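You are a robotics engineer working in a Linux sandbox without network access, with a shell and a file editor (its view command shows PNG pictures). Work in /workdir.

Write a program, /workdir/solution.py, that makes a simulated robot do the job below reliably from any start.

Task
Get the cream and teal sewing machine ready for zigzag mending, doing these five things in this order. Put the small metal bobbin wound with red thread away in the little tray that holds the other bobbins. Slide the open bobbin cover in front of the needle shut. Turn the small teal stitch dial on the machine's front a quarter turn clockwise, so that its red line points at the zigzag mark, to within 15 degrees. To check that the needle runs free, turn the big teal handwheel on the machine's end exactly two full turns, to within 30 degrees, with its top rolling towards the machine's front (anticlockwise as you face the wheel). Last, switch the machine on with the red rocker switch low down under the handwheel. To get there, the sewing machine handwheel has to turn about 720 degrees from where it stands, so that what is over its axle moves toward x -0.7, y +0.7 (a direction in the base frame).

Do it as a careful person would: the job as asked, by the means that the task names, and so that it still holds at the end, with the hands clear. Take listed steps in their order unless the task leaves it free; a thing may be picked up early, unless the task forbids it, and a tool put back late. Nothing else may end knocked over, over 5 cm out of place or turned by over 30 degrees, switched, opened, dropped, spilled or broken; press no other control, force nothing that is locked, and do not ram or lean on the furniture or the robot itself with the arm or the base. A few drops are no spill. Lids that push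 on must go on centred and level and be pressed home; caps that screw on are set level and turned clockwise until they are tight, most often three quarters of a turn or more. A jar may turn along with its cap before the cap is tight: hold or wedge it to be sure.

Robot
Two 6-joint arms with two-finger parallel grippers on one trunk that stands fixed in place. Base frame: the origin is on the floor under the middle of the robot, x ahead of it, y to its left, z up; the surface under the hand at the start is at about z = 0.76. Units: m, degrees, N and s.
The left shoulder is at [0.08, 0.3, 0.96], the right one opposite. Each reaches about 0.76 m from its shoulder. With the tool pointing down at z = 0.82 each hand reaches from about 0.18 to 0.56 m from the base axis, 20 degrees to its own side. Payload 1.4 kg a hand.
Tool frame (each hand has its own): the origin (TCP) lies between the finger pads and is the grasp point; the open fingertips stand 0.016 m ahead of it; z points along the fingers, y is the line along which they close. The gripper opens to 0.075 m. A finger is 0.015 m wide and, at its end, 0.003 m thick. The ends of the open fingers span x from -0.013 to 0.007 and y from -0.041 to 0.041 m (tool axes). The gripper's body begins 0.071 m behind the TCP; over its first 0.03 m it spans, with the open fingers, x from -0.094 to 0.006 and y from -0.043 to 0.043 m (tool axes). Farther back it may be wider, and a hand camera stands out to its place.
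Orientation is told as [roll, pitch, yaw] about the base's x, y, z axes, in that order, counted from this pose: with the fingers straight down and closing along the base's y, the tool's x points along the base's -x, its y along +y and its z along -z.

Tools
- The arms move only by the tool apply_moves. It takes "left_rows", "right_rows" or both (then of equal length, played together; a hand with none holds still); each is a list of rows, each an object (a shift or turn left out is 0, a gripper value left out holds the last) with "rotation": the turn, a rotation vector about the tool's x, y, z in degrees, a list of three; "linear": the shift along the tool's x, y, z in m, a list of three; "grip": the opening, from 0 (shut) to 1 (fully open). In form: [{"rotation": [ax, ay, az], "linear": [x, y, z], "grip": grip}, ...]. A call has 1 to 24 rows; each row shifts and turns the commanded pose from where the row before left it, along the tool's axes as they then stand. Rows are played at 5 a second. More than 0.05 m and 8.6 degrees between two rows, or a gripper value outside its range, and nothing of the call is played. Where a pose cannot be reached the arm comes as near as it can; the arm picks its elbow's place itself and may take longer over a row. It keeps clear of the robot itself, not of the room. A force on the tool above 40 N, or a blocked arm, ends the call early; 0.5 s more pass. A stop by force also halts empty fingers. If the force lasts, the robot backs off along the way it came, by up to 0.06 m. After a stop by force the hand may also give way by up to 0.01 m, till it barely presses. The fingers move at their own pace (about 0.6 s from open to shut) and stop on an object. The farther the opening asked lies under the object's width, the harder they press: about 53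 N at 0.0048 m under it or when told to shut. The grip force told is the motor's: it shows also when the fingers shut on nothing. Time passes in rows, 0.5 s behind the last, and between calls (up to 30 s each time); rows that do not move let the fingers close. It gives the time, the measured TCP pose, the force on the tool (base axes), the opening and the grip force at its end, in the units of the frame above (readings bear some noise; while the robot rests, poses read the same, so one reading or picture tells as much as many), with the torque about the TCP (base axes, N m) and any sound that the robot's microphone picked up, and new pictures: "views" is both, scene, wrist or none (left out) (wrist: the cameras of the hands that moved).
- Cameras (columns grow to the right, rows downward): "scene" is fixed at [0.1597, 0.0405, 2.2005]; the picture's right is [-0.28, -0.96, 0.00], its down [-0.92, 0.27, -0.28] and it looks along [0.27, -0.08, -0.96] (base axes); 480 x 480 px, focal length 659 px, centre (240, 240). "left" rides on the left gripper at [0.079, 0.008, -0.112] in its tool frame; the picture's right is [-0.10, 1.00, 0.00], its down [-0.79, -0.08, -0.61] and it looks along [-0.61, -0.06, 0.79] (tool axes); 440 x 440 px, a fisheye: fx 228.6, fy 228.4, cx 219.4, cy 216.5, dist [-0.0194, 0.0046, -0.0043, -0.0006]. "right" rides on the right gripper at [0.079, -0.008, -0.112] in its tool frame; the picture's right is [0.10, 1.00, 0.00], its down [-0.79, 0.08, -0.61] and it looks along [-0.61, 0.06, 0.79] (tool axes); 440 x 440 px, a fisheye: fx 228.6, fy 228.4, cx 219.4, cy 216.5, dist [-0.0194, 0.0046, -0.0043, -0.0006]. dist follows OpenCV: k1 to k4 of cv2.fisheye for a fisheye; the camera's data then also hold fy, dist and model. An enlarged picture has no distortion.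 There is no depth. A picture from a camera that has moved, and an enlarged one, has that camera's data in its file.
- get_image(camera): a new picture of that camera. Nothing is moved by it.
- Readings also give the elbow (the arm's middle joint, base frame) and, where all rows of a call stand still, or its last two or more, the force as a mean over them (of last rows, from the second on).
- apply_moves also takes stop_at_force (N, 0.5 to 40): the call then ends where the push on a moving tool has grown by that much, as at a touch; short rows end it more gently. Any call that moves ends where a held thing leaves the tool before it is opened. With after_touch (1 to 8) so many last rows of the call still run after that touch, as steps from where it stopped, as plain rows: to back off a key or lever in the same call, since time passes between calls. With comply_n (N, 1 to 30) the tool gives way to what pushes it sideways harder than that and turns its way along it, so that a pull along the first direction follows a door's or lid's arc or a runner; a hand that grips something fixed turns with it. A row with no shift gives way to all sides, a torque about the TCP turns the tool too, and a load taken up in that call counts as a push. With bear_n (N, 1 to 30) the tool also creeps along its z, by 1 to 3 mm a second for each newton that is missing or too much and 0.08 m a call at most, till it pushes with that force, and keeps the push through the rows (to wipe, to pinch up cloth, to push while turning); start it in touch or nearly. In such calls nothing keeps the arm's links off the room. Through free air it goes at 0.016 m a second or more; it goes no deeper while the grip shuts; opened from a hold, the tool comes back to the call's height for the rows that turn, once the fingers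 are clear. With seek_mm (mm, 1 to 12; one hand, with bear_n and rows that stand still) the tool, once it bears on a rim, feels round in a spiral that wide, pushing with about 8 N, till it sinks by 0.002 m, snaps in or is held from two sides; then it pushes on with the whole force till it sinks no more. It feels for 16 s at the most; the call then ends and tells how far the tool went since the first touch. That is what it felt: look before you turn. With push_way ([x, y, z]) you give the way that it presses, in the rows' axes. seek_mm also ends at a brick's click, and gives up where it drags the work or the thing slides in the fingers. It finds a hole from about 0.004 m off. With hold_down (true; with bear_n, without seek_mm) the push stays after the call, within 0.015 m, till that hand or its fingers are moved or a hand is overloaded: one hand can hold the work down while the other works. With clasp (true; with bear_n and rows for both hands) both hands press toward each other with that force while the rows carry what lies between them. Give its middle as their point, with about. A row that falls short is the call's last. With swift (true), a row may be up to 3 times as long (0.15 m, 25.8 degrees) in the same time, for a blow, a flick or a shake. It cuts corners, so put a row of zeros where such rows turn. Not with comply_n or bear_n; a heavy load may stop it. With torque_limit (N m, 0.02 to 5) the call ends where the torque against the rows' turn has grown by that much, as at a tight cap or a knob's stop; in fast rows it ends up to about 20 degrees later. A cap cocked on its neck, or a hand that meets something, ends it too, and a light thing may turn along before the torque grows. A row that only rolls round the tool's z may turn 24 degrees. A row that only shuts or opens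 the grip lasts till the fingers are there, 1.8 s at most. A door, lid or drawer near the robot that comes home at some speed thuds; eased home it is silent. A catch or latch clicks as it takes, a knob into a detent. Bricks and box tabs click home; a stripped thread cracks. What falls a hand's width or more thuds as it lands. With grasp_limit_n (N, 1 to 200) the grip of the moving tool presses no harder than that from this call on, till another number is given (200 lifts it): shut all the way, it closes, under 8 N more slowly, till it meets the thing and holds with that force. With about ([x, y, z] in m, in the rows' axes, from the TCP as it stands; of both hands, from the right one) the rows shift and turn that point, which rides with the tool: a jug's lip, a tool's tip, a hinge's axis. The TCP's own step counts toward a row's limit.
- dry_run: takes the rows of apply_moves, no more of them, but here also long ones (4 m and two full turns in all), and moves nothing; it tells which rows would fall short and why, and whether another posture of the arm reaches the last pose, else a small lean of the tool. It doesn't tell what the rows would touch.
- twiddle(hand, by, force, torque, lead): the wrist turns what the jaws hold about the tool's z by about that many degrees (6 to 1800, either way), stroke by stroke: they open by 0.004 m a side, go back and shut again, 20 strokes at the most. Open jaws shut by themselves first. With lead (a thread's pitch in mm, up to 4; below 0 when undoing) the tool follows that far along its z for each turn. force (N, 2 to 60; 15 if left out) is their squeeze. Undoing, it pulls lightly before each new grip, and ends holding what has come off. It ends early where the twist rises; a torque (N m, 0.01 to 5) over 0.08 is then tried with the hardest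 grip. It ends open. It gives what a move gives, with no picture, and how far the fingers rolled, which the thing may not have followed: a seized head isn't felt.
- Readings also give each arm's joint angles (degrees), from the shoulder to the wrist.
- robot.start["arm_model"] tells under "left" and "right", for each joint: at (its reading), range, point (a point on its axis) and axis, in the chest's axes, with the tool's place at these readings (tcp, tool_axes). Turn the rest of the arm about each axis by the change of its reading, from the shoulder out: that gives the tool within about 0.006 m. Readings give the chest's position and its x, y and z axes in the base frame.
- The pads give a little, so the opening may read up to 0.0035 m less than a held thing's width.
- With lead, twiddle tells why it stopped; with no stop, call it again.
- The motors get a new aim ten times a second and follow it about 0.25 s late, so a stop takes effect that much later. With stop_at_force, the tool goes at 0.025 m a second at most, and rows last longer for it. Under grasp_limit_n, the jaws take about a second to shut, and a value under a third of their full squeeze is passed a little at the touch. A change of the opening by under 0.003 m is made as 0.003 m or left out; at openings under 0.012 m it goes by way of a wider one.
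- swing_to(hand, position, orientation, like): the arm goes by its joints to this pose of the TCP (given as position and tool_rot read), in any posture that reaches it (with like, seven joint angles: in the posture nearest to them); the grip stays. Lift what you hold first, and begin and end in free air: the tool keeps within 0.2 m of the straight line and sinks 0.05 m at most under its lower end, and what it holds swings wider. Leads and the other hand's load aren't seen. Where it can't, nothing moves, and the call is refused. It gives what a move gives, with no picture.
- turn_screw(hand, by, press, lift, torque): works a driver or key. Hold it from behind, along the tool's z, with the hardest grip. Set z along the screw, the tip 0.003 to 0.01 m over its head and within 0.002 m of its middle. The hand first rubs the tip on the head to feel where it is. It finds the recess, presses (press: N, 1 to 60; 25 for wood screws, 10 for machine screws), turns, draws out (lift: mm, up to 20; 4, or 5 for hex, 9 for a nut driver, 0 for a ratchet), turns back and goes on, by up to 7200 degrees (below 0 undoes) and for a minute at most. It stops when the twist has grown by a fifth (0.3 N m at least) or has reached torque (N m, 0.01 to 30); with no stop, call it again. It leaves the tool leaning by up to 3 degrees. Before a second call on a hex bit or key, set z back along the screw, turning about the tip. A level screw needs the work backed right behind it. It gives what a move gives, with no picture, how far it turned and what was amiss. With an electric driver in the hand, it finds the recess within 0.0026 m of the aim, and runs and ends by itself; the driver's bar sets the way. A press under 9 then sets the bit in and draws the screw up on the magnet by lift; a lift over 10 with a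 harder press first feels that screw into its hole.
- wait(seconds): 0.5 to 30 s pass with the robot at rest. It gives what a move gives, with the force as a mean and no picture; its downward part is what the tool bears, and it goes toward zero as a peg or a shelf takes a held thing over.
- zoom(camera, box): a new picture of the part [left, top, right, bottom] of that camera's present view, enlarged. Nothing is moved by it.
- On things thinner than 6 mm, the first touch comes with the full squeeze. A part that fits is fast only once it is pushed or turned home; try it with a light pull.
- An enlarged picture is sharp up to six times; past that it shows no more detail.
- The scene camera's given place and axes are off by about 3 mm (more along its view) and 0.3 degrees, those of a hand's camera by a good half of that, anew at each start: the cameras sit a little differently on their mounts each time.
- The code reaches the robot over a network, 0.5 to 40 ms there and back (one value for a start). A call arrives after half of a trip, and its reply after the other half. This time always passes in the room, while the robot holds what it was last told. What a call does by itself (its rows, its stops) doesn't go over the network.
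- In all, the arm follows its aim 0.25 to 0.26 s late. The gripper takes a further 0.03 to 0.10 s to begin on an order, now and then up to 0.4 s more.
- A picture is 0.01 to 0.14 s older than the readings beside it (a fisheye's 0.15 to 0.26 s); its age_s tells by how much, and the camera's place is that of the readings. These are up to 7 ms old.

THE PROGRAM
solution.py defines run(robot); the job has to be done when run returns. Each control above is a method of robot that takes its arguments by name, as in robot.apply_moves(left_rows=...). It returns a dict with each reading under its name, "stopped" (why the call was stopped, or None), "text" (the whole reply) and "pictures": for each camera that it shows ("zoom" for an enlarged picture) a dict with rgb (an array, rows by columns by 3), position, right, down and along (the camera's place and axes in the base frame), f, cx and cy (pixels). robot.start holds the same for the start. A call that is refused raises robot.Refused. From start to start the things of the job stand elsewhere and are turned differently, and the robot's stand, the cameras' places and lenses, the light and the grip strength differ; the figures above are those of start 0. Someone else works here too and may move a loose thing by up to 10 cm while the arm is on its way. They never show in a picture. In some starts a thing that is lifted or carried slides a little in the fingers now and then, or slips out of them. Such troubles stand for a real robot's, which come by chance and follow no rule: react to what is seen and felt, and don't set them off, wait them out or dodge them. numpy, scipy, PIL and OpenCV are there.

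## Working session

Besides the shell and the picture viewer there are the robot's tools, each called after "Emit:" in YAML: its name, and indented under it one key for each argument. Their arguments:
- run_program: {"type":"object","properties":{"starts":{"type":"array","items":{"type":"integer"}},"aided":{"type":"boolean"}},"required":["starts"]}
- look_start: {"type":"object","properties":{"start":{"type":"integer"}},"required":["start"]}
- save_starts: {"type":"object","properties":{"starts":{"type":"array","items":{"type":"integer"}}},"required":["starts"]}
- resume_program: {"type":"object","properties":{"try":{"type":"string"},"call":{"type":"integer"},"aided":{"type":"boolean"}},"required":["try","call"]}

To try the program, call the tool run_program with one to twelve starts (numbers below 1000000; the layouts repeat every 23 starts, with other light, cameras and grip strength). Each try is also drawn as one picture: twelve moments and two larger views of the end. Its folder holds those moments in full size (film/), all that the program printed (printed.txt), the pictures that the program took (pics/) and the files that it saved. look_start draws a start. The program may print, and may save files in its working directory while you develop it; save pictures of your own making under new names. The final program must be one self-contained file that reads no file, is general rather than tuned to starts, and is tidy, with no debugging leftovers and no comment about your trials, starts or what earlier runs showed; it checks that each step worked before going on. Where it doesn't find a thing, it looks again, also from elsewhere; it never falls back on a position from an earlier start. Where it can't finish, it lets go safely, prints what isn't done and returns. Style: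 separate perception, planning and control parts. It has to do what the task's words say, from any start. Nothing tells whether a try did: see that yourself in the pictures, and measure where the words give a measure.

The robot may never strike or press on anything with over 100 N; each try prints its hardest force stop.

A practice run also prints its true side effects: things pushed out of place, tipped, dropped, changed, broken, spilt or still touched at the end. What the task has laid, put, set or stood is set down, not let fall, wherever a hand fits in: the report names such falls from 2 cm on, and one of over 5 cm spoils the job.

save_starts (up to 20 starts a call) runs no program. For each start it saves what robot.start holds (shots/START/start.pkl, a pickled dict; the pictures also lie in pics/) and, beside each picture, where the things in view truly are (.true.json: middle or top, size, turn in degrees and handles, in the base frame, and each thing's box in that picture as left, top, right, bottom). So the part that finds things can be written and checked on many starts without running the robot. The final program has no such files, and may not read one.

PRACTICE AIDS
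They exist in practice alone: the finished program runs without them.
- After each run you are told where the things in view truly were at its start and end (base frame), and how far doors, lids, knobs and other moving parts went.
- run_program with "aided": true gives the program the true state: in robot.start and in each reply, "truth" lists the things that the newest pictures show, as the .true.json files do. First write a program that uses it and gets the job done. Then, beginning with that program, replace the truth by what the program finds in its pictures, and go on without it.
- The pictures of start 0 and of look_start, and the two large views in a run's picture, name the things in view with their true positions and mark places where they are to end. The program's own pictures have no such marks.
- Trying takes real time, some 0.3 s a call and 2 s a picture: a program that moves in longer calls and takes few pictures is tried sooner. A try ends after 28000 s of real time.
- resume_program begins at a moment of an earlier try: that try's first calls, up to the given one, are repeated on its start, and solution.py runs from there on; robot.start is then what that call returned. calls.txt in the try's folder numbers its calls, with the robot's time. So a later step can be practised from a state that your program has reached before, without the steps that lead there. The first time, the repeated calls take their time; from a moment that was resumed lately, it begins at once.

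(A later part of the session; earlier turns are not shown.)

```bash
cd /workdir; ls; ls src dev runs; wc -l src/* dev/*; cat src/a_geometry.py src/b_models.py
```

```text
dev
pics
runs
shots
solution.py
src
start0
view
dev:
ba.py
ba_finger.py
base.py
e1.py
e2.py
e3.py
errs.pkl
kin0.py
load.py
params.json
sheet.py
t_bias.py
t_hand.py
t_ov.py
t_reach.py
t_scene.py
t_show.py
t_tip.py
tile.py
track0.py

runs:
003_start1
004_start2
005_start18
006_start21
006_start4
006_start9

src:
a_geometry.py
b_models.py
c_perception.py
   110 src/a_geometry.py
   135 src/b_models.py
   409 src/c_perception.py
   134 dev/ba.py
    51 dev/ba_finger.py
    80 dev/base.py
    27 dev/e1.py
    23 dev/e2.py
    39 dev/e3.py
  1216 dev/errs.pkl
    40 dev/kin0.py
    17 dev/load.py
     0 dev/params.json
    19 dev/sheet.py
    19 dev/t_bias.py
    18 dev/t_hand.py
    12 dev/t_ov.py
    26 dev/t_reach.py
    11 dev/t_scene.py
     7 dev/t_show.py
    19 dev/t_tip.py
    17 dev/tile.py
    53 dev/track0.py
  2482 total
"""Gets the sewing machine ready for zigzag mending.

Parts: geometry and models, perception, planning, control, and the job itself.
Units are metres and degrees. The machine frame lies on the floor under the root of
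the handwheel: x points from the machine's front to its back, y to the needle end.
"""
import itertools
import math
from dataclasses import dataclass, field, replace

import cv2
import numpy as np
from scipy.spatial.transform import Rotation

# --------------------------------------------------------------------------------------
# Geometry
# --------------------------------------------------------------------------------------

X, Y, Z = np.eye(3)


def vec(*values):
    return np.array(values, float)


def norm(v):
    return float(np.linalg.norm(v))


def unit(v):
    return np.asarray(v, float) / norm(v)


def rot(rotvec):
    """The matrix of a rotation vector."""
    return cv2.Rodrigues(np.radians(np.asarray(rotvec, float)))[0]


def rotvec(matrix):
    return Rotation.from_matrix(matrix).as_rotvec(degrees=True)


def wrap(angle, period=360.0):
    return (angle + period / 2) % period - period / 2


class Pose:
    """A place and an orientation; `a @ b` chains two, `a(points)` maps points."""

    def __init__(self, p=(0, 0, 0), R=None):
        self.p = np.asarray(p, float)
        self.R = np.eye(3) if R is None else R

    def __matmul__(self, other):
        return Pose(self.R @ other.p + self.p, self.R @ other.R)

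    def __call__(self, points):
        return np.asarray(points, float) @ self.R.T + self.p

    @property
    def inverse(self):
        return Pose(-self.R.T @ self.p, self.R.T)

    @property
    def yaw(self):
        return math.degrees(math.atan2(self.R[1, 0], self.R[0, 0]))

    def shifted(self, shift):
        return Pose(self.p + shift, self.R)

    def nudged(self, twist):
        """Shifted by twist[:3] and turned about its own origin by twist[3:], in outer axes."""
        return Pose(self.p + twist[:3], rot(twist[3:]) @ self.R)

    def twist_to(self, other):
        return np.r_[other.p - self.p, rotvec(other.R @ self.R.T)]

    def turned_about(self, point, turn):
        R = rot(turn)
        return Pose(point + R @ (self.p - point), R @ self.R)


def flat_pose(x, y, yaw):
    return Pose((x, y, 0), rot(Z * yaw))


def rounded_box(low, high, radius=0.0):
    """Points whose convex hull is a box with rounded edges."""
    low, high = np.asarray(low, float) + radius, np.asarray(high, float) - radius
    octant = [unit(d) for d in itertools.product(range(3), repeat=3) if max(d) == 2]
    points = []
    for upper in itertools.product((False, True), repeat=3):
        corner, signs = np.where(upper, high, low), np.where(upper, 1, -1)
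        points += [corner + radius * signs * d for d in octant] if radius else [corner]
    return np.array(points)


def turned_shape(centre, axis, profile, sides=32):
    """Points on a body of revolution; the profile lists (distance along the axis, radius)."""
    u = X if abs(axis[0]) < 0.5 else Y
    angles = np.arange(sides)[:, None] * 2 * np.pi / sides
    ring = np.cos(angles) * u + np.sin(angles) * np.cross(axis, u)
    return np.vstack([np.asarray(centre) + along * axis + r * ring for along, r in profile])


def box_distance(points, low, high):
    """Signed distance of points from a box, negative inside."""
    out = np.maximum(np.asarray(low) - points, points - np.asarray(high))
    return np.linalg.norm(np.maximum(out, 0), axis=-1) + np.minimum(out.max(axis=-1), 0)

# --------------------------------------------------------------------------------------
# Models of the things of the job
# --------------------------------------------------------------------------------------

DESK = 0.76


def tint(rgb):
    """Green against red: teal is well above 0, cream near 0, wood below, red far below."""
    return (rgb[..., 1] - rgb[..., 0]) / (rgb[..., 1] + rgb[..., 0] + 10)


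def darkness(rgb):
    return -np.log(np.maximum(rgb.max(axis=-1), 0) + 8)


@dataclass(eq=False)
class Part:
    """A convex shape whose outline shows as a step of `contrast` in a colour cue."""
    name: str
    points: np.ndarray
    contrast: float
    inside: tuple = (-np.inf, np.inf)
    landmark: bool = False
    cue: object = tint


@dataclass(eq=False)
class Thing:
    """A rigid body; `slack` is how unsure its pose is along and about x, y and z."""
    parts: list
    pose: Pose = field(default_factory=Pose)
    slack: tuple = (0,) * 6
    blockers: tuple = ()


TEAL, RED = (0.08, 1.0), (-1.0, -0.25)

WHEEL_FACE = vec(0, -0.022, 1.0)
DIAL_FACE = vec(-0.0897, 0.057, 0.96)
DIAL_WIDTH = 0.037
SWITCH_FACE = vec(-0.02, -0.0073, 0.805)
SWITCH_SIZE = (0.0172, 0.0288)
SWITCH_ROCK = 7.0
TAB_SHUT = vec(-0.110, 0.34, 0.834)
COVER_TRAVEL = 0.042
TRAY_HALF = vec(0.075, 0.045)
TRAY_INNER_HALF = vec(0.070, 0.040)
TRAY_FLOOR, TRAY_RIM = DESK + 0.004, DESK + 0.0125
BOBBIN_RADIUS, BOBBIN_HEIGHT = 0.0104, 0.012

MACHINE_BOXES = {
    "bed": ((-0.095, 0.0, DESK), (0.095, 0.42, 0.838)),
    "pillar": ((-0.071, 0.0, 0.83), (0.071, 0.116, 1.052)),
    "arm": ((-0.056, 0.1, 0.97), (0.059, 0.305, 1.052)),
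    "head": ((-0.061, 0.296, 0.91), (0.059, 0.39, 1.052)),
    "top": ((-0.068, 0.098, 1.0), (0.036, 0.33, 1.072)),
    "wheel": ((-0.033, -0.022, 0.967), (0.033, 0.0, 1.033)),
    "dial": ((-0.09, 0.039, 0.942), (-0.07, 0.075, 0.978)),
    "cover": ((-0.152, 0.318, 0.828), (-0.09, 0.362, 0.842)),
}


def make_machine():
    wheel = turned_shape((0, 0, 1.0), Y, [(-0.0012, 0.0356), (-0.0185, 0.0356), (-0.022, 0.032)])
    dial = turned_shape((0, 0.057, 0.96), X,
                        [(-0.0705, 0.0187), (-0.0874, 0.0187), (-0.0897, 0.0164)])
    ring = turned_shape((0.0147, 0.119, 0), Z, [(1.0503, 0.0205), (1.071, 0.0205)])
    button = turned_shape((0, 0.338, 0.95), X, [(-0.056, 0.0085), (-0.0606, 0.0085)])
    head = rounded_box((-0.056, 0.2956, 0.9107), (0.059, 0.381, 1.0516), 0.0198)
    slider = rounded_box((-0.0673, 0.226, 1.0038), (-0.055, 0.238, 1.0182), 0.0015)
    display = rounded_box((-0.0709, 0.0322, 0.8742), (-0.0708, 0.082, 0.8962))
    blockers = [(np.add(low, 0.004), np.subtract(high, 0.004))
                for low, high in (MACHINE_BOXES[name] for name in ("bed", "pillar", "arm"))]
    return Thing([Part("wheel", wheel, 0.25, TEAL, True), Part("dial", dial, 0.25, TEAL, True),
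                  Part("head", head, 0.2, TEAL, True), Part("ring", ring, 0.25, TEAL),
                  Part("slider", slider, 0.2), Part("button", button, -0.25),
                  Part("display", display, 0.06)], blockers=tuple(blockers))


def make_cover(opening):
    tab = rounded_box(TAB_SHUT + (0, -0.015, -0.006), TAB_SHUT + (0.0133, 0.015, 0.006), 0.002)
    return Thing([Part("tab", tab, 0.2, TEAL, True)], Pose(-X * opening))


def make_switch(rock):
    """The rocker; its top stands out when `rock` is positive, which is off."""
    width, height = np.divide(SWITCH_SIZE, 2)
    face = rounded_box((-width, 0, -height), (width, 0.004, height), 0.0015) @ rot(X * rock).T
    root = rounded_box((-width, 0, -height), (width, 0.004, height), 0.0015) * (1, 0, 1)
    points = np.vstack([face, root - Y * SWITCH_FACE[1]])
    return Thing([Part("switch", points + SWITCH_FACE, -0.4, RED, True)])


def make_tray(pose):
    corner, points = 0.0086, []
    for z, inset in ((TRAY_RIM, 0.0015), (TRAY_RIM - 0.0015, 0), (DESK + 0.0005, 0.0021)):
        for signs in itertools.product((-1, 1), repeat=2):
            for a in np.linspace(0, np.pi / 2, 5):
                edge = TRAY_HALF + 0.0002 - corner + (corner - inset) * vec(np.cos(a), np.sin(a))
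                points.append([*(edge * signs), z])
    return Thing([Part("tray", np.array(points), 0.14, (-0.07, 0.2), True)], pose)


def make_bobbin(pose):
    """The red bobbin; its pose is that of its middle, with z along its axle."""
    top = BOBBIN_HEIGHT / 2

    def disc(*profile):
        return turned_shape((0, 0, 0), Z, profile, 16)

    return Thing([Part("flange", disc((top, BOBBIN_RADIUS)), 0.1, (-0.22, 0.1)),
                  Part("thread", disc((0.0007 - top, 0.0098), (top - 0.001, 0.0098)), -0.3, RED),
                  Part("hole", disc((top, 0.003)), -0.25)], pose)


def finger_points(gap, side):
    """The last three centimetres of one finger, in tool axes."""
    profile = [(0.0041, 0.016, 0.0025), (0.0067, 0.0134, 0.0025), (-0.0058, 0.016, 0.0025),
               (0.0044, -0.014, 0.0094), (-0.031, -0.014, 0.0094)]
    return np.array([(x, side * (gap / 2 + y), z)
                     for x, z, thickness in profile for y in (0.0003, thickness)])


def hand_hulls(gap):
    """Convex shapes that together cover the hand, in tool axes."""
    profile = [(-0.009, 0.0165, 0.004), (0.007, 0.0165, 0.004),
               (0.007, -0.06, 0.022), (-0.08, -0.06, 0.022)]
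    fingers = [np.array([(x, side * (gap / 2 + y), z) for x, z, thickness in profile
                         for y in (0, thickness)]) for side in (-1, 1)]
    half = max(0.043, gap / 2 + 0.024)
    return fingers + [rounded_box((-0.094, -half, -0.095), (0.008, half, -0.06)),
                      rounded_box((-0.075, -0.032, -0.2), (-0.012, 0.032, -0.09))]
```

```bash
cd /workdir; cat src/c_perception.py
```

```text
# --------------------------------------------------------------------------------------
# Perception
# --------------------------------------------------------------------------------------

class Picture:
    """A picture with its lens. `mount` is the camera's pose on whatever carries it."""

    def __init__(self, data, carrier=None):
        self.rgb = np.asarray(data["rgb"], np.float32)
        self.size = self.rgb.shape[0]
        axes = np.array([data["right"], data["down"], data["along"]]).T
        pose = Pose(data["position"], Rotation.from_matrix(axes).as_matrix())
        self.mount = pose if carrier is None else carrier.inverse @ pose
        self.focal = vec(data["f"], data.get("fy", data["f"]))
        self.centre = vec(data["cx"], data["cy"])
        self.dist = data["dist"] if data.get("model") == "fisheye" else None
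        self.free = np.zeros((self.size, self.size), np.uint8)
        self.free[3:-3, 3:-3] = 1
        if self.dist is not None:
            rows, columns = np.indices(self.free.shape)
            self.free[np.hypot(columns - self.centre[0], rows - self.centre[1])
                      > 1.01 * self.focal[0]] = 0

    def _bend(self, angle):
        return angle * (1 + sum(k * angle ** (2 * i + 2) for i, k in enumerate(self.dist)))

    def project(self, points):
        """Pixels of points given in the camera's axes."""
        if self.dist is None:
            return self.centre + self.focal * points[..., :2] / np.maximum(points[..., 2:], 1e-3)
        radius = np.linalg.norm(points[..., :2], axis=-1, keepdims=True) + 1e-12
        angle = np.minimum(np.arctan2(radius, points[..., 2:]), 1.5)
        return self.centre + self.focal * points[..., :2] / radius * self._bend(angle)

    def ray(self, pixel):
        plane = (pixel - self.centre) / self.focal
        if self.dist is None:
            return unit([*plane, 1])
        angles = np.linspace(0, 1.4, 200)
        angle = np.interp(norm(plane), self._bend(angles), angles)
        return vec(*(plane / (norm(plane) + 1e-12) * math.sin(angle)), math.cos(angle))

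    def sample(self, pixels, image=None):
        grid = (np.clip(pixels, -9, self.size + 9) - 0.5).astype(np.float32)
        return cv2.remap(self.rgb if image is None else image, grid[..., 0], grid[..., 1],
                         cv2.INTER_LINEAR, borderMode=cv2.BORDER_REPLICATE)

    def shows(self, pixels):
        index = np.clip(pixels, 0, self.size - 1).astype(int)
        return self.free[index[..., 1], index[..., 0]] > 0

    def hide_hand(self, gap):
        """Marks the pixels that the camera's own hand covers."""
        covered = np.zeros_like(self.free)
        share = np.linspace(0, 1, 6)[:, None, None, None]
        for hull in hand_hulls(gap):
            points = (hull[:, None] * share + hull[None] * (1 - share)).reshape(-1, 3)
            points = self.mount.inverse(points)
            pixels = np.clip(self.project(points[points[:, 2] > 0.005]), -3000, 3000)
            cv2.fillConvexPoly(covered, cv2.convexHull(pixels.astype(np.int32)), 1)
        self.free[cv2.dilate(covered, np.ones((5, 5), np.uint8)) > 0] = 0

    def colours_at(self, carrier, points):
        """Colours of a 2-D array of points, and which of them are in view."""
        pixels = self.project((carrier @ self.mount).inverse(points))
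        return self.sample(pixels), self.shows(pixels)

    def box_round(self, carrier, point, half):
        """A square of the picture round a point, for enlarging."""
        pixel = self.project((carrier @ self.mount).inverse(point))
        left, top = (np.clip(pixel, half, self.size - half) - half).astype(int).tolist()
        return [left, top, left + 2 * half, top + 2 * half]


def level_grid(low, high, z, step):
    """Points on a level plane, indexed by x and y."""
    x, y = np.meshgrid(*(np.arange(a, b, step) for a, b in zip(low, high)), indexing="ij")
    return np.dstack([x, y, np.full_like(x, z)])


def outline(points, picture, spacing, most=48):
    """Samples on the outline of a convex shape: their places, pixels and outward normals."""
    towards = unit(points.mean(axis=0))
    depth = points @ towards
    if depth.min() < 0.01 or towards[2] < 0.2:
        return None
    across = unit(np.cross(towards, Y if abs(towards[1]) < 0.9 else X))
    plane = np.c_[points @ across, points @ np.cross(towards, across)] / depth[:, None]
    start = points[cv2.convexHull((plane * 1000).astype(np.float32), returnPoints=False)[:, 0]]
    side = np.roll(start, -1, axis=0) - start
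    corners = picture.project(start)
    lengths = np.linalg.norm(np.roll(corners, -1, axis=0) - corners, axis=1)
    run = np.r_[0, np.cumsum(lengths)]
    count = int(min(most, run[-1] / spacing))
    if count < 6:
        return None
    at = (np.arange(count) + 0.5) * run[-1] / count
    k = np.searchsorted(run, at) - 1
    places = start[k] + side[k] * ((at - run[k]) / lengths[k])[:, None]
    pixels = picture.project(places)
    tangents = picture.project(places + 0.01 * side[k]) - pixels
    normals = tangents[:, ::-1] * (1, -1) / (np.linalg.norm(tangents, axis=1)[:, None] + 1e-12)
    return places, pixels, normals * np.sign(np.sum((pixels - corners.mean(axis=0)) * normals))


def blocked(points, eye, boxes):
    """Which points a box hides from the eye."""
    hidden = np.zeros(len(points), bool)
    way = eye - points
    way[np.abs(way) < 1e-9] = 1e-9
    for low, high in boxes:
        a, b = (low - points) / way, (high - points) / way
        enter, leave = np.minimum(a, b).max(axis=1), np.maximum(a, b).min(axis=1)
        hidden |= np.maximum(enter, 0) < np.minimum(leave, 1)
    return hidden


def edge_strength(part, inner, outer):
    """How well cue values on both sides of an edge match the part, about 0 to 1."""
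    return (inner - outer) / part.contrast * ((inner > part.inside[0]) & (inner < part.inside[1]))


def find_edges(picture, part, pixels, normals, reach):
    """Offsets along the normals to the part's edge, and where one was found."""
    step, width = 0.5, 5
    half = int(reach / step) + width + 1
    offsets = np.arange(-half, half + 1) * step
    lines = pixels[:, None] + normals[:, None] * offsets[:, None]
    beside = (normals[:, ::-1] * (1, -1))[:, None]
    colours = sum(picture.sample(lines + beside * k) for k in (-1, 0, 1)) / 3
    sums = np.c_[np.zeros(len(pixels)), np.cumsum(part.cue(colours), axis=1)]
    k = np.arange(width, 2 * half - width + 1)
    strength = edge_strength(part, (sums[:, k] - sums[:, k - width]) / width,
                             (sums[:, k + width + 1] - sums[:, k + 1]) / width)
    merit = np.minimum(strength, 1) + 0.15 * np.clip(strength, 0, 3)
    best = np.argmax(merit - 0.3 * (offsets[k] / reach) ** 2, axis=1)
    rows = np.arange(len(pixels))
    window = colours[rows[:, None], k[best][:, None] + np.arange(-width, width + 1)]
    inner, outer = window[:, :2].mean(axis=1), window[:, -2:].mean(axis=1)
    span = (inner - outer)[:, None]
    share = np.sum((window - outer[:, None]) * span, axis=-1) / (np.sum(span ** 2, axis=-1) + 1e-6)
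    fine = (np.clip(share, 0, 1).sum(axis=1) - width - 0.5) * step
    return offsets[k[best]] + fine, strength[rows, best] > 0.45


@dataclass
class Match:
    """Outline points of a part, in its thing's frame, and where a picture shows them."""
    picture: Picture
    thing: Thing
    part: Part
    points: np.ndarray
    pixels: np.ndarray
    normals: np.ndarray
    weights: np.ndarray
    sought: int = 0


class Fit:
    """Moves a camera's carrier and some things, within their slack, until outlines match."""

    def __init__(self, pictures, carrier, things):
        self.pictures, self.carrier, self.things = pictures, carrier, things
        self.bodies = [carrier] + things
        slack = np.concatenate([body.slack for body in self.bodies]).astype(float)
        self.spread = np.diag(slack)[:, slack > 0]
        self.state = np.zeros(self.spread.shape[1])
        self.covariance = np.eye(len(self.state))
        self.matches = []

    def poses(self, state=None):
        twists = (self.spread @ (self.state if state is None else state)).reshape(-1, 6)
        return {body: body.pose.nudged(twist) if twist.any() else body.pose
                for body, twist in zip(self.bodies, twists)}

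    def pose(self, body):
        return self.poses()[body]

    def _outlines(self, picture, spacing=3.0):
        poses = self.poses()
        camera = poses[self.carrier] @ picture.mount
        for thing in self.things:
            to_camera = camera.inverse @ poses[thing]
            for part in thing.parts:
                found = outline(to_camera(part.points), picture, spacing)
                if found is None:
                    continue
                places, pixels, normals = found
                seen = picture.shows(pixels)
                for other in self.things:
                    if other.blockers:
                        eye = poses[other].inverse @ camera
                        seen &= ~blocked(eye(places), eye.p, other.blockers)
                if seen.sum() >= 5:
                    blur = picture.focal[0] * 0.0003 / np.linalg.norm(places[seen], axis=1)
                    yield Match(picture, thing, part, to_camera.inverse(places[seen]), pixels[seen],
                                normals[seen], 1 / np.hypot(0.3, blur), int(seen.sum()))

    def _landmarks(self, reach):
        """Matches that slide whole landmark outlines over the first picture."""
        picture, groups = self.pictures[0], []
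        cue = cv2.GaussianBlur(tint(picture.rgb), (0, 0), 0.8)
        shifts = np.mgrid[-reach:reach + 1, -reach:reach + 1].reshape(2, -1).T
        for m in self._outlines(picture):
            if not m.part.landmark:
                continue
            moved = m.pixels + shifts[:, None]
            strength = edge_strength(m.part, picture.sample(moved - 2.5 * m.normals, cue),
                                     picture.sample(moved + 2.5 * m.normals, cue))
            score = np.clip(strength, -1, 1).mean(axis=1)
            best = np.argmax(score - 0.05 * np.sum(shifts ** 2, axis=1) / reach ** 2)
            if score[best] > 0.3:
                count = len(m.pixels)
                groups.append([replace(m, pixels=moved[best], normals=np.tile(axis, (count, 1)),
                                       weights=np.full(count, 0.5 / math.sqrt(count)))
                               for axis in np.eye(2)])
        return groups

    def _measure(self, reach):
        self.matches = []
        for picture in self.pictures:
            scale = picture.focal[0] / self.pictures[0].focal[0]
            for m in self._outlines(picture):
                offset, found = find_edges(picture, m.part, m.pixels, m.normals, reach * scale)
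                pixels = m.pixels + m.normals * offset[:, None]
                self.matches.append(replace(
                    m, points=m.points[found], pixels=pixels[found], normals=m.normals[found],
                    weights=m.weights[found] / max(1.0, reach / 2)))

    def _misses(self, state):
        poses, misses = self.poses(state), [np.zeros(0)]
        for m in self.matches:
            to_camera = (poses[self.carrier] @ m.picture.mount).inverse @ poses[m.thing]
            gap = m.picture.project(to_camera(m.points)) - m.pixels
            misses.append(np.sum(gap * m.normals, axis=1) * m.weights)
        return misses

    def _solve(self):
        identity = np.eye(len(self.state))
        for tolerance in (6.0, 3.0, 1.5)[:3 * len(identity)]:
            miss = np.concatenate(self._misses(self.state))
            slope = np.array([np.concatenate(self._misses(self.state + 1e-3 * e)) - miss
                              for e in identity]) / 1e-3
            trust = 1 / (1 + (miss / tolerance) ** 2)
            self.covariance = np.linalg.inv((slope * trust) @ slope.T + identity)
            self.state = self.state - self.covariance @ (slope @ (trust * miss) + self.state)

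    def refine(self, reaches=(5, 3, 2)):
        for reach in reaches:
            self._measure(reach)
            self._solve()
        return self

    def search(self, reach):
        """Fits from afar: each landmark in turn leads, and the best outcome is kept."""
        first, outcomes = self.state, []
        for lead in [[]] + self._landmarks(reach):
            self.state, self.matches = first, lead
            self._solve()
            self.matches = sum(self._landmarks(8), lead)
            self._solve()
            self.refine((5, 3))
            outcomes.append((self.merit(), self.state))
        self.state = max(outcomes, key=lambda outcome: outcome[0])[1]
        return self.refine((3, 2))

    def merit(self):
        miss = np.concatenate(self._misses(self.state))
        return float(np.sum(np.exp(-miss ** 2 / 4)) - 0.5 * self.state @ self.state)

    def support(self, *names):
        """How many outline points of the named parts match, and their share of those in view."""
        counts = [(np.sum(np.abs(miss) < 2.5), m.sought)
                  for m, miss in zip(self.matches, self._misses(self.state)[1:])
                  if m.part.name in names]
        matched, sought = np.sum([(0, 0)] + counts, axis=0)
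        return int(matched), matched / max(sought, 1)

    def sees(self, *names, count=12, share=0.45):
        matched, matched_share = self.support(*names)
        return matched >= count and matched_share >= share


def calibrate_mount(picture, gap):
    """The hand camera's true place on the hand, from where it sees the open fingertips."""
    fingers = Thing([Part("finger", finger_points(gap, side), 0.5, cue=darkness)
                     for side in (-1, 1)],
                    blockers=((vec(-0.1, -0.1, -0.02), vec(0.1, 0.1, -0.004)),))
    given, picture.mount = picture.mount, Pose()
    camera = Thing([], given, (0.0015,) * 3 + (0.15,) * 3)
    fit = FingerFit([picture], camera, [replace(fingers, blockers=())]).refine((7, 5, 3, 2))
    picture.mount = given
    return fit.pose(camera), fit.support("finger")[1]


class FingerFit(Fit):
    """A fit that keeps to the fingers' ends, where their outline is that of the model."""

    def _outlines(self, picture, spacing=1.5):
        for m in super()._outlines(picture, spacing):
            end = (m.points[:, 2] > -0.004) & (m.points[:, 0] > -0.02)
            yield replace(m, points=m.points[end], pixels=m.pixels[end], normals=m.normals[end],
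                          weights=m.weights[end], sought=int(end.sum()))


def guess_machine(picture):
    """The machine's rough pose in the base frame, from the teal head and ring on its top."""
    step = 0.006
    grid = level_grid((0.0, -0.9), (1.3, 0.9), 1.055, step)
    colours, seen = picture.colours_at(Pose(), grid)
    teal = ((tint(colours) > 0.1) & seen).astype(np.float32)
    cream = ((np.abs(tint(colours) + 0.04) < 0.07) & (colours.min(axis=-1) > 70) & seen)
    layers = [cv2.GaussianBlur(layer.astype(np.float32), (0, 0), 1.0) for layer in (teal, cream)]
    probes = [(0, x, y, 1) for x in (-0.035, 0.035) for y in (0.32, 0.355)]
    probes += [(0, 0.0147, 0.119, 4)]
    probes += [(1, x, y, 0.5) for x in (-0.03, 0.03) for y in (0.04, 0.07, 0.17, 0.23, 0.285)]
    best = (-1.0, None)
    for yaw in range(-180, 180, 3):
        score = 0
        for layer, x, y, weight in probes:
            dx, dy, _ = rot(Z * yaw) @ (x, y - 0.2, 0) / step
            score += weight * cv2.warpAffine(layers[layer], np.float32([[1, 0, -dy], [0, 1, -dx]]),
                                             teal.shape[::-1])
        peak = np.unravel_index(np.argmax(score), score.shape)
        if score[peak] > best[0]:
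            best = (score[peak], flat_pose(*grid[peak][:2], yaw) @ Pose(-0.2 * Y))
    return best[1]


def locate_machine(pictures, guess):
    """The machine's pose in the base frame, or None if the pictures don't bear it out."""
    machine = replace(make_machine(), pose=guess, slack=(0.02, 0.02, 0, 0, 0, 4))
    fit = Fit(pictures, Thing([], slack=(0, 0, 0.004, 0, 0, 0)), [machine]).search(10)
    good = fit.sees("head", "ring", count=30) and fit.sees("wheel", "dial", "slider", share=0.3)
    return fit.pose(machine) if good else None


def guess_trays(picture, carrier):
    """Likely poses of the tray on the desk in front of the machine, the best first."""
    step = 0.003
    grid = level_grid((-0.6, -0.35), (-0.04, 0.85), TRAY_RIM - 0.003, step)
    colours, seen = picture.colours_at(carrier, grid)
    bluish = np.clip((tint(colours) + 0.07) / 0.07, 0, 1) * (colours.min(axis=-1) > 45)
    bluish = np.where(seen, bluish * (tint(colours) < 0.18), 0.3).astype(np.float32)
    patch = level_grid((-0.105, -0.105), (0.106, 0.106), 0, step)
    guesses = []
    for yaw in range(-90, 90, 6):
        beyond = np.max(np.abs(patch @ rot(Z * yaw))[..., :2] - TRAY_HALF, axis=-1)
        inner, outer = (beyond < 0) & (beyond > -0.012), (beyond > 0.003) & (beyond < 0.015)
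        kernel = (inner / inner.sum() + (beyond < 0) / np.sum(beyond < 0)) / 2 - outer / outer.sum()
        score = cv2.filter2D(bluish, -1, kernel.astype(np.float32))
        peak = np.unravel_index(np.argmax(score), score.shape)
        guesses.append((score[peak], flat_pose(*grid[peak][:2], yaw)))
    distinct = []
    for score, pose in sorted(guesses, key=lambda guess: -guess[0]):
        if score > 0.3 and all(norm(pose.p - other.p) > 0.04 for other in distinct):
            distinct.append(pose)
    return distinct[:3]


def locate_tray(pictures, carrier):
    """The tray's pose, or None."""
    for guess in guess_trays(pictures[0], carrier):
        tray = replace(make_tray(guess), slack=(0.01, 0.01, 0, 0, 0, 6))
        fit = Fit(pictures, Thing([], carrier, (0, 0, 0.006, 0, 0, 0)), [tray]).refine((6, 4, 3, 2))
        if fit.sees("tray", count=24, share=0.6):
            return fit.pose(tray)
    return None


def bobbins_in_tray(picture, carrier, tray):
    """Middles of the bobbins in the tray, in the tray's frame, from their round tops."""
    step = 0.0005
    grid = level_grid(-TRAY_HALF, TRAY_HALF, TRAY_FLOOR + BOBBIN_HEIGHT, step)
    image = cv2.GaussianBlur(picture.colours_at(carrier, tray(grid))[0], (0, 0), 1.0)
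    image = image / np.median(image)

    def ring(radius):
        shifts = turned_shape((0, 0, 0), Z, [(0, radius / step)], 24)
        return np.array([cv2.warpAffine(image, np.float32([[1, 0, -y], [0, 1, -x]]),
                                        image.shape[1::-1]) for x, y, _ in shifts])

    inner, outer = ring(BOBBIN_RADIUS - 0.002), ring(BOBBIN_RADIUS + 0.0015)
    top = inner.mean(axis=0)
    score = (np.minimum(np.linalg.norm(outer - top, axis=-1) / 0.3, 1).mean(axis=0)
             - np.minimum(np.linalg.norm(inner - top, axis=-1) / 0.3, 1).mean(axis=0))
    score[np.any(np.abs(grid[..., :2]) > TRAY_INNER_HALF - 0.008, axis=-1)] = 0
    middles = []
    while score.max() > 0.3:
        middles.append(grid[np.unravel_index(np.argmax(score), score.shape)][:2])
        score[np.linalg.norm(grid[..., :2] - middles[-1], axis=-1) < 1.8 * BOBBIN_RADIUS] = 0
    return np.reshape(middles, (-1, 2))


def red_spots(picture, carrier, height):
    """Places, at a height, of red patches small enough to belong to the bobbin."""
    camera = carrier @ picture.mount
    red = (tint(cv2.GaussianBlur(picture.rgb, (0, 0), 0.7)) < -0.3) & (picture.free > 0)
    count, _, stats, middles = cv2.connectedComponentsWithStats(red.astype(np.uint8))
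    for k in range(1, count):
        ray = camera.R @ picture.ray(middles[k] + 0.5)
        if ray[2] > -0.15:
            continue
        distance = (height - camera.p[2]) / ray[2]
        scale = distance / picture.focal[0]
        if stats[k, 4] * scale ** 2 > 6e-6 and max(stats[k, 2:4]) * scale < 0.034:
            yield camera.p + distance * ray, stats[k, 4] * scale ** 2
```

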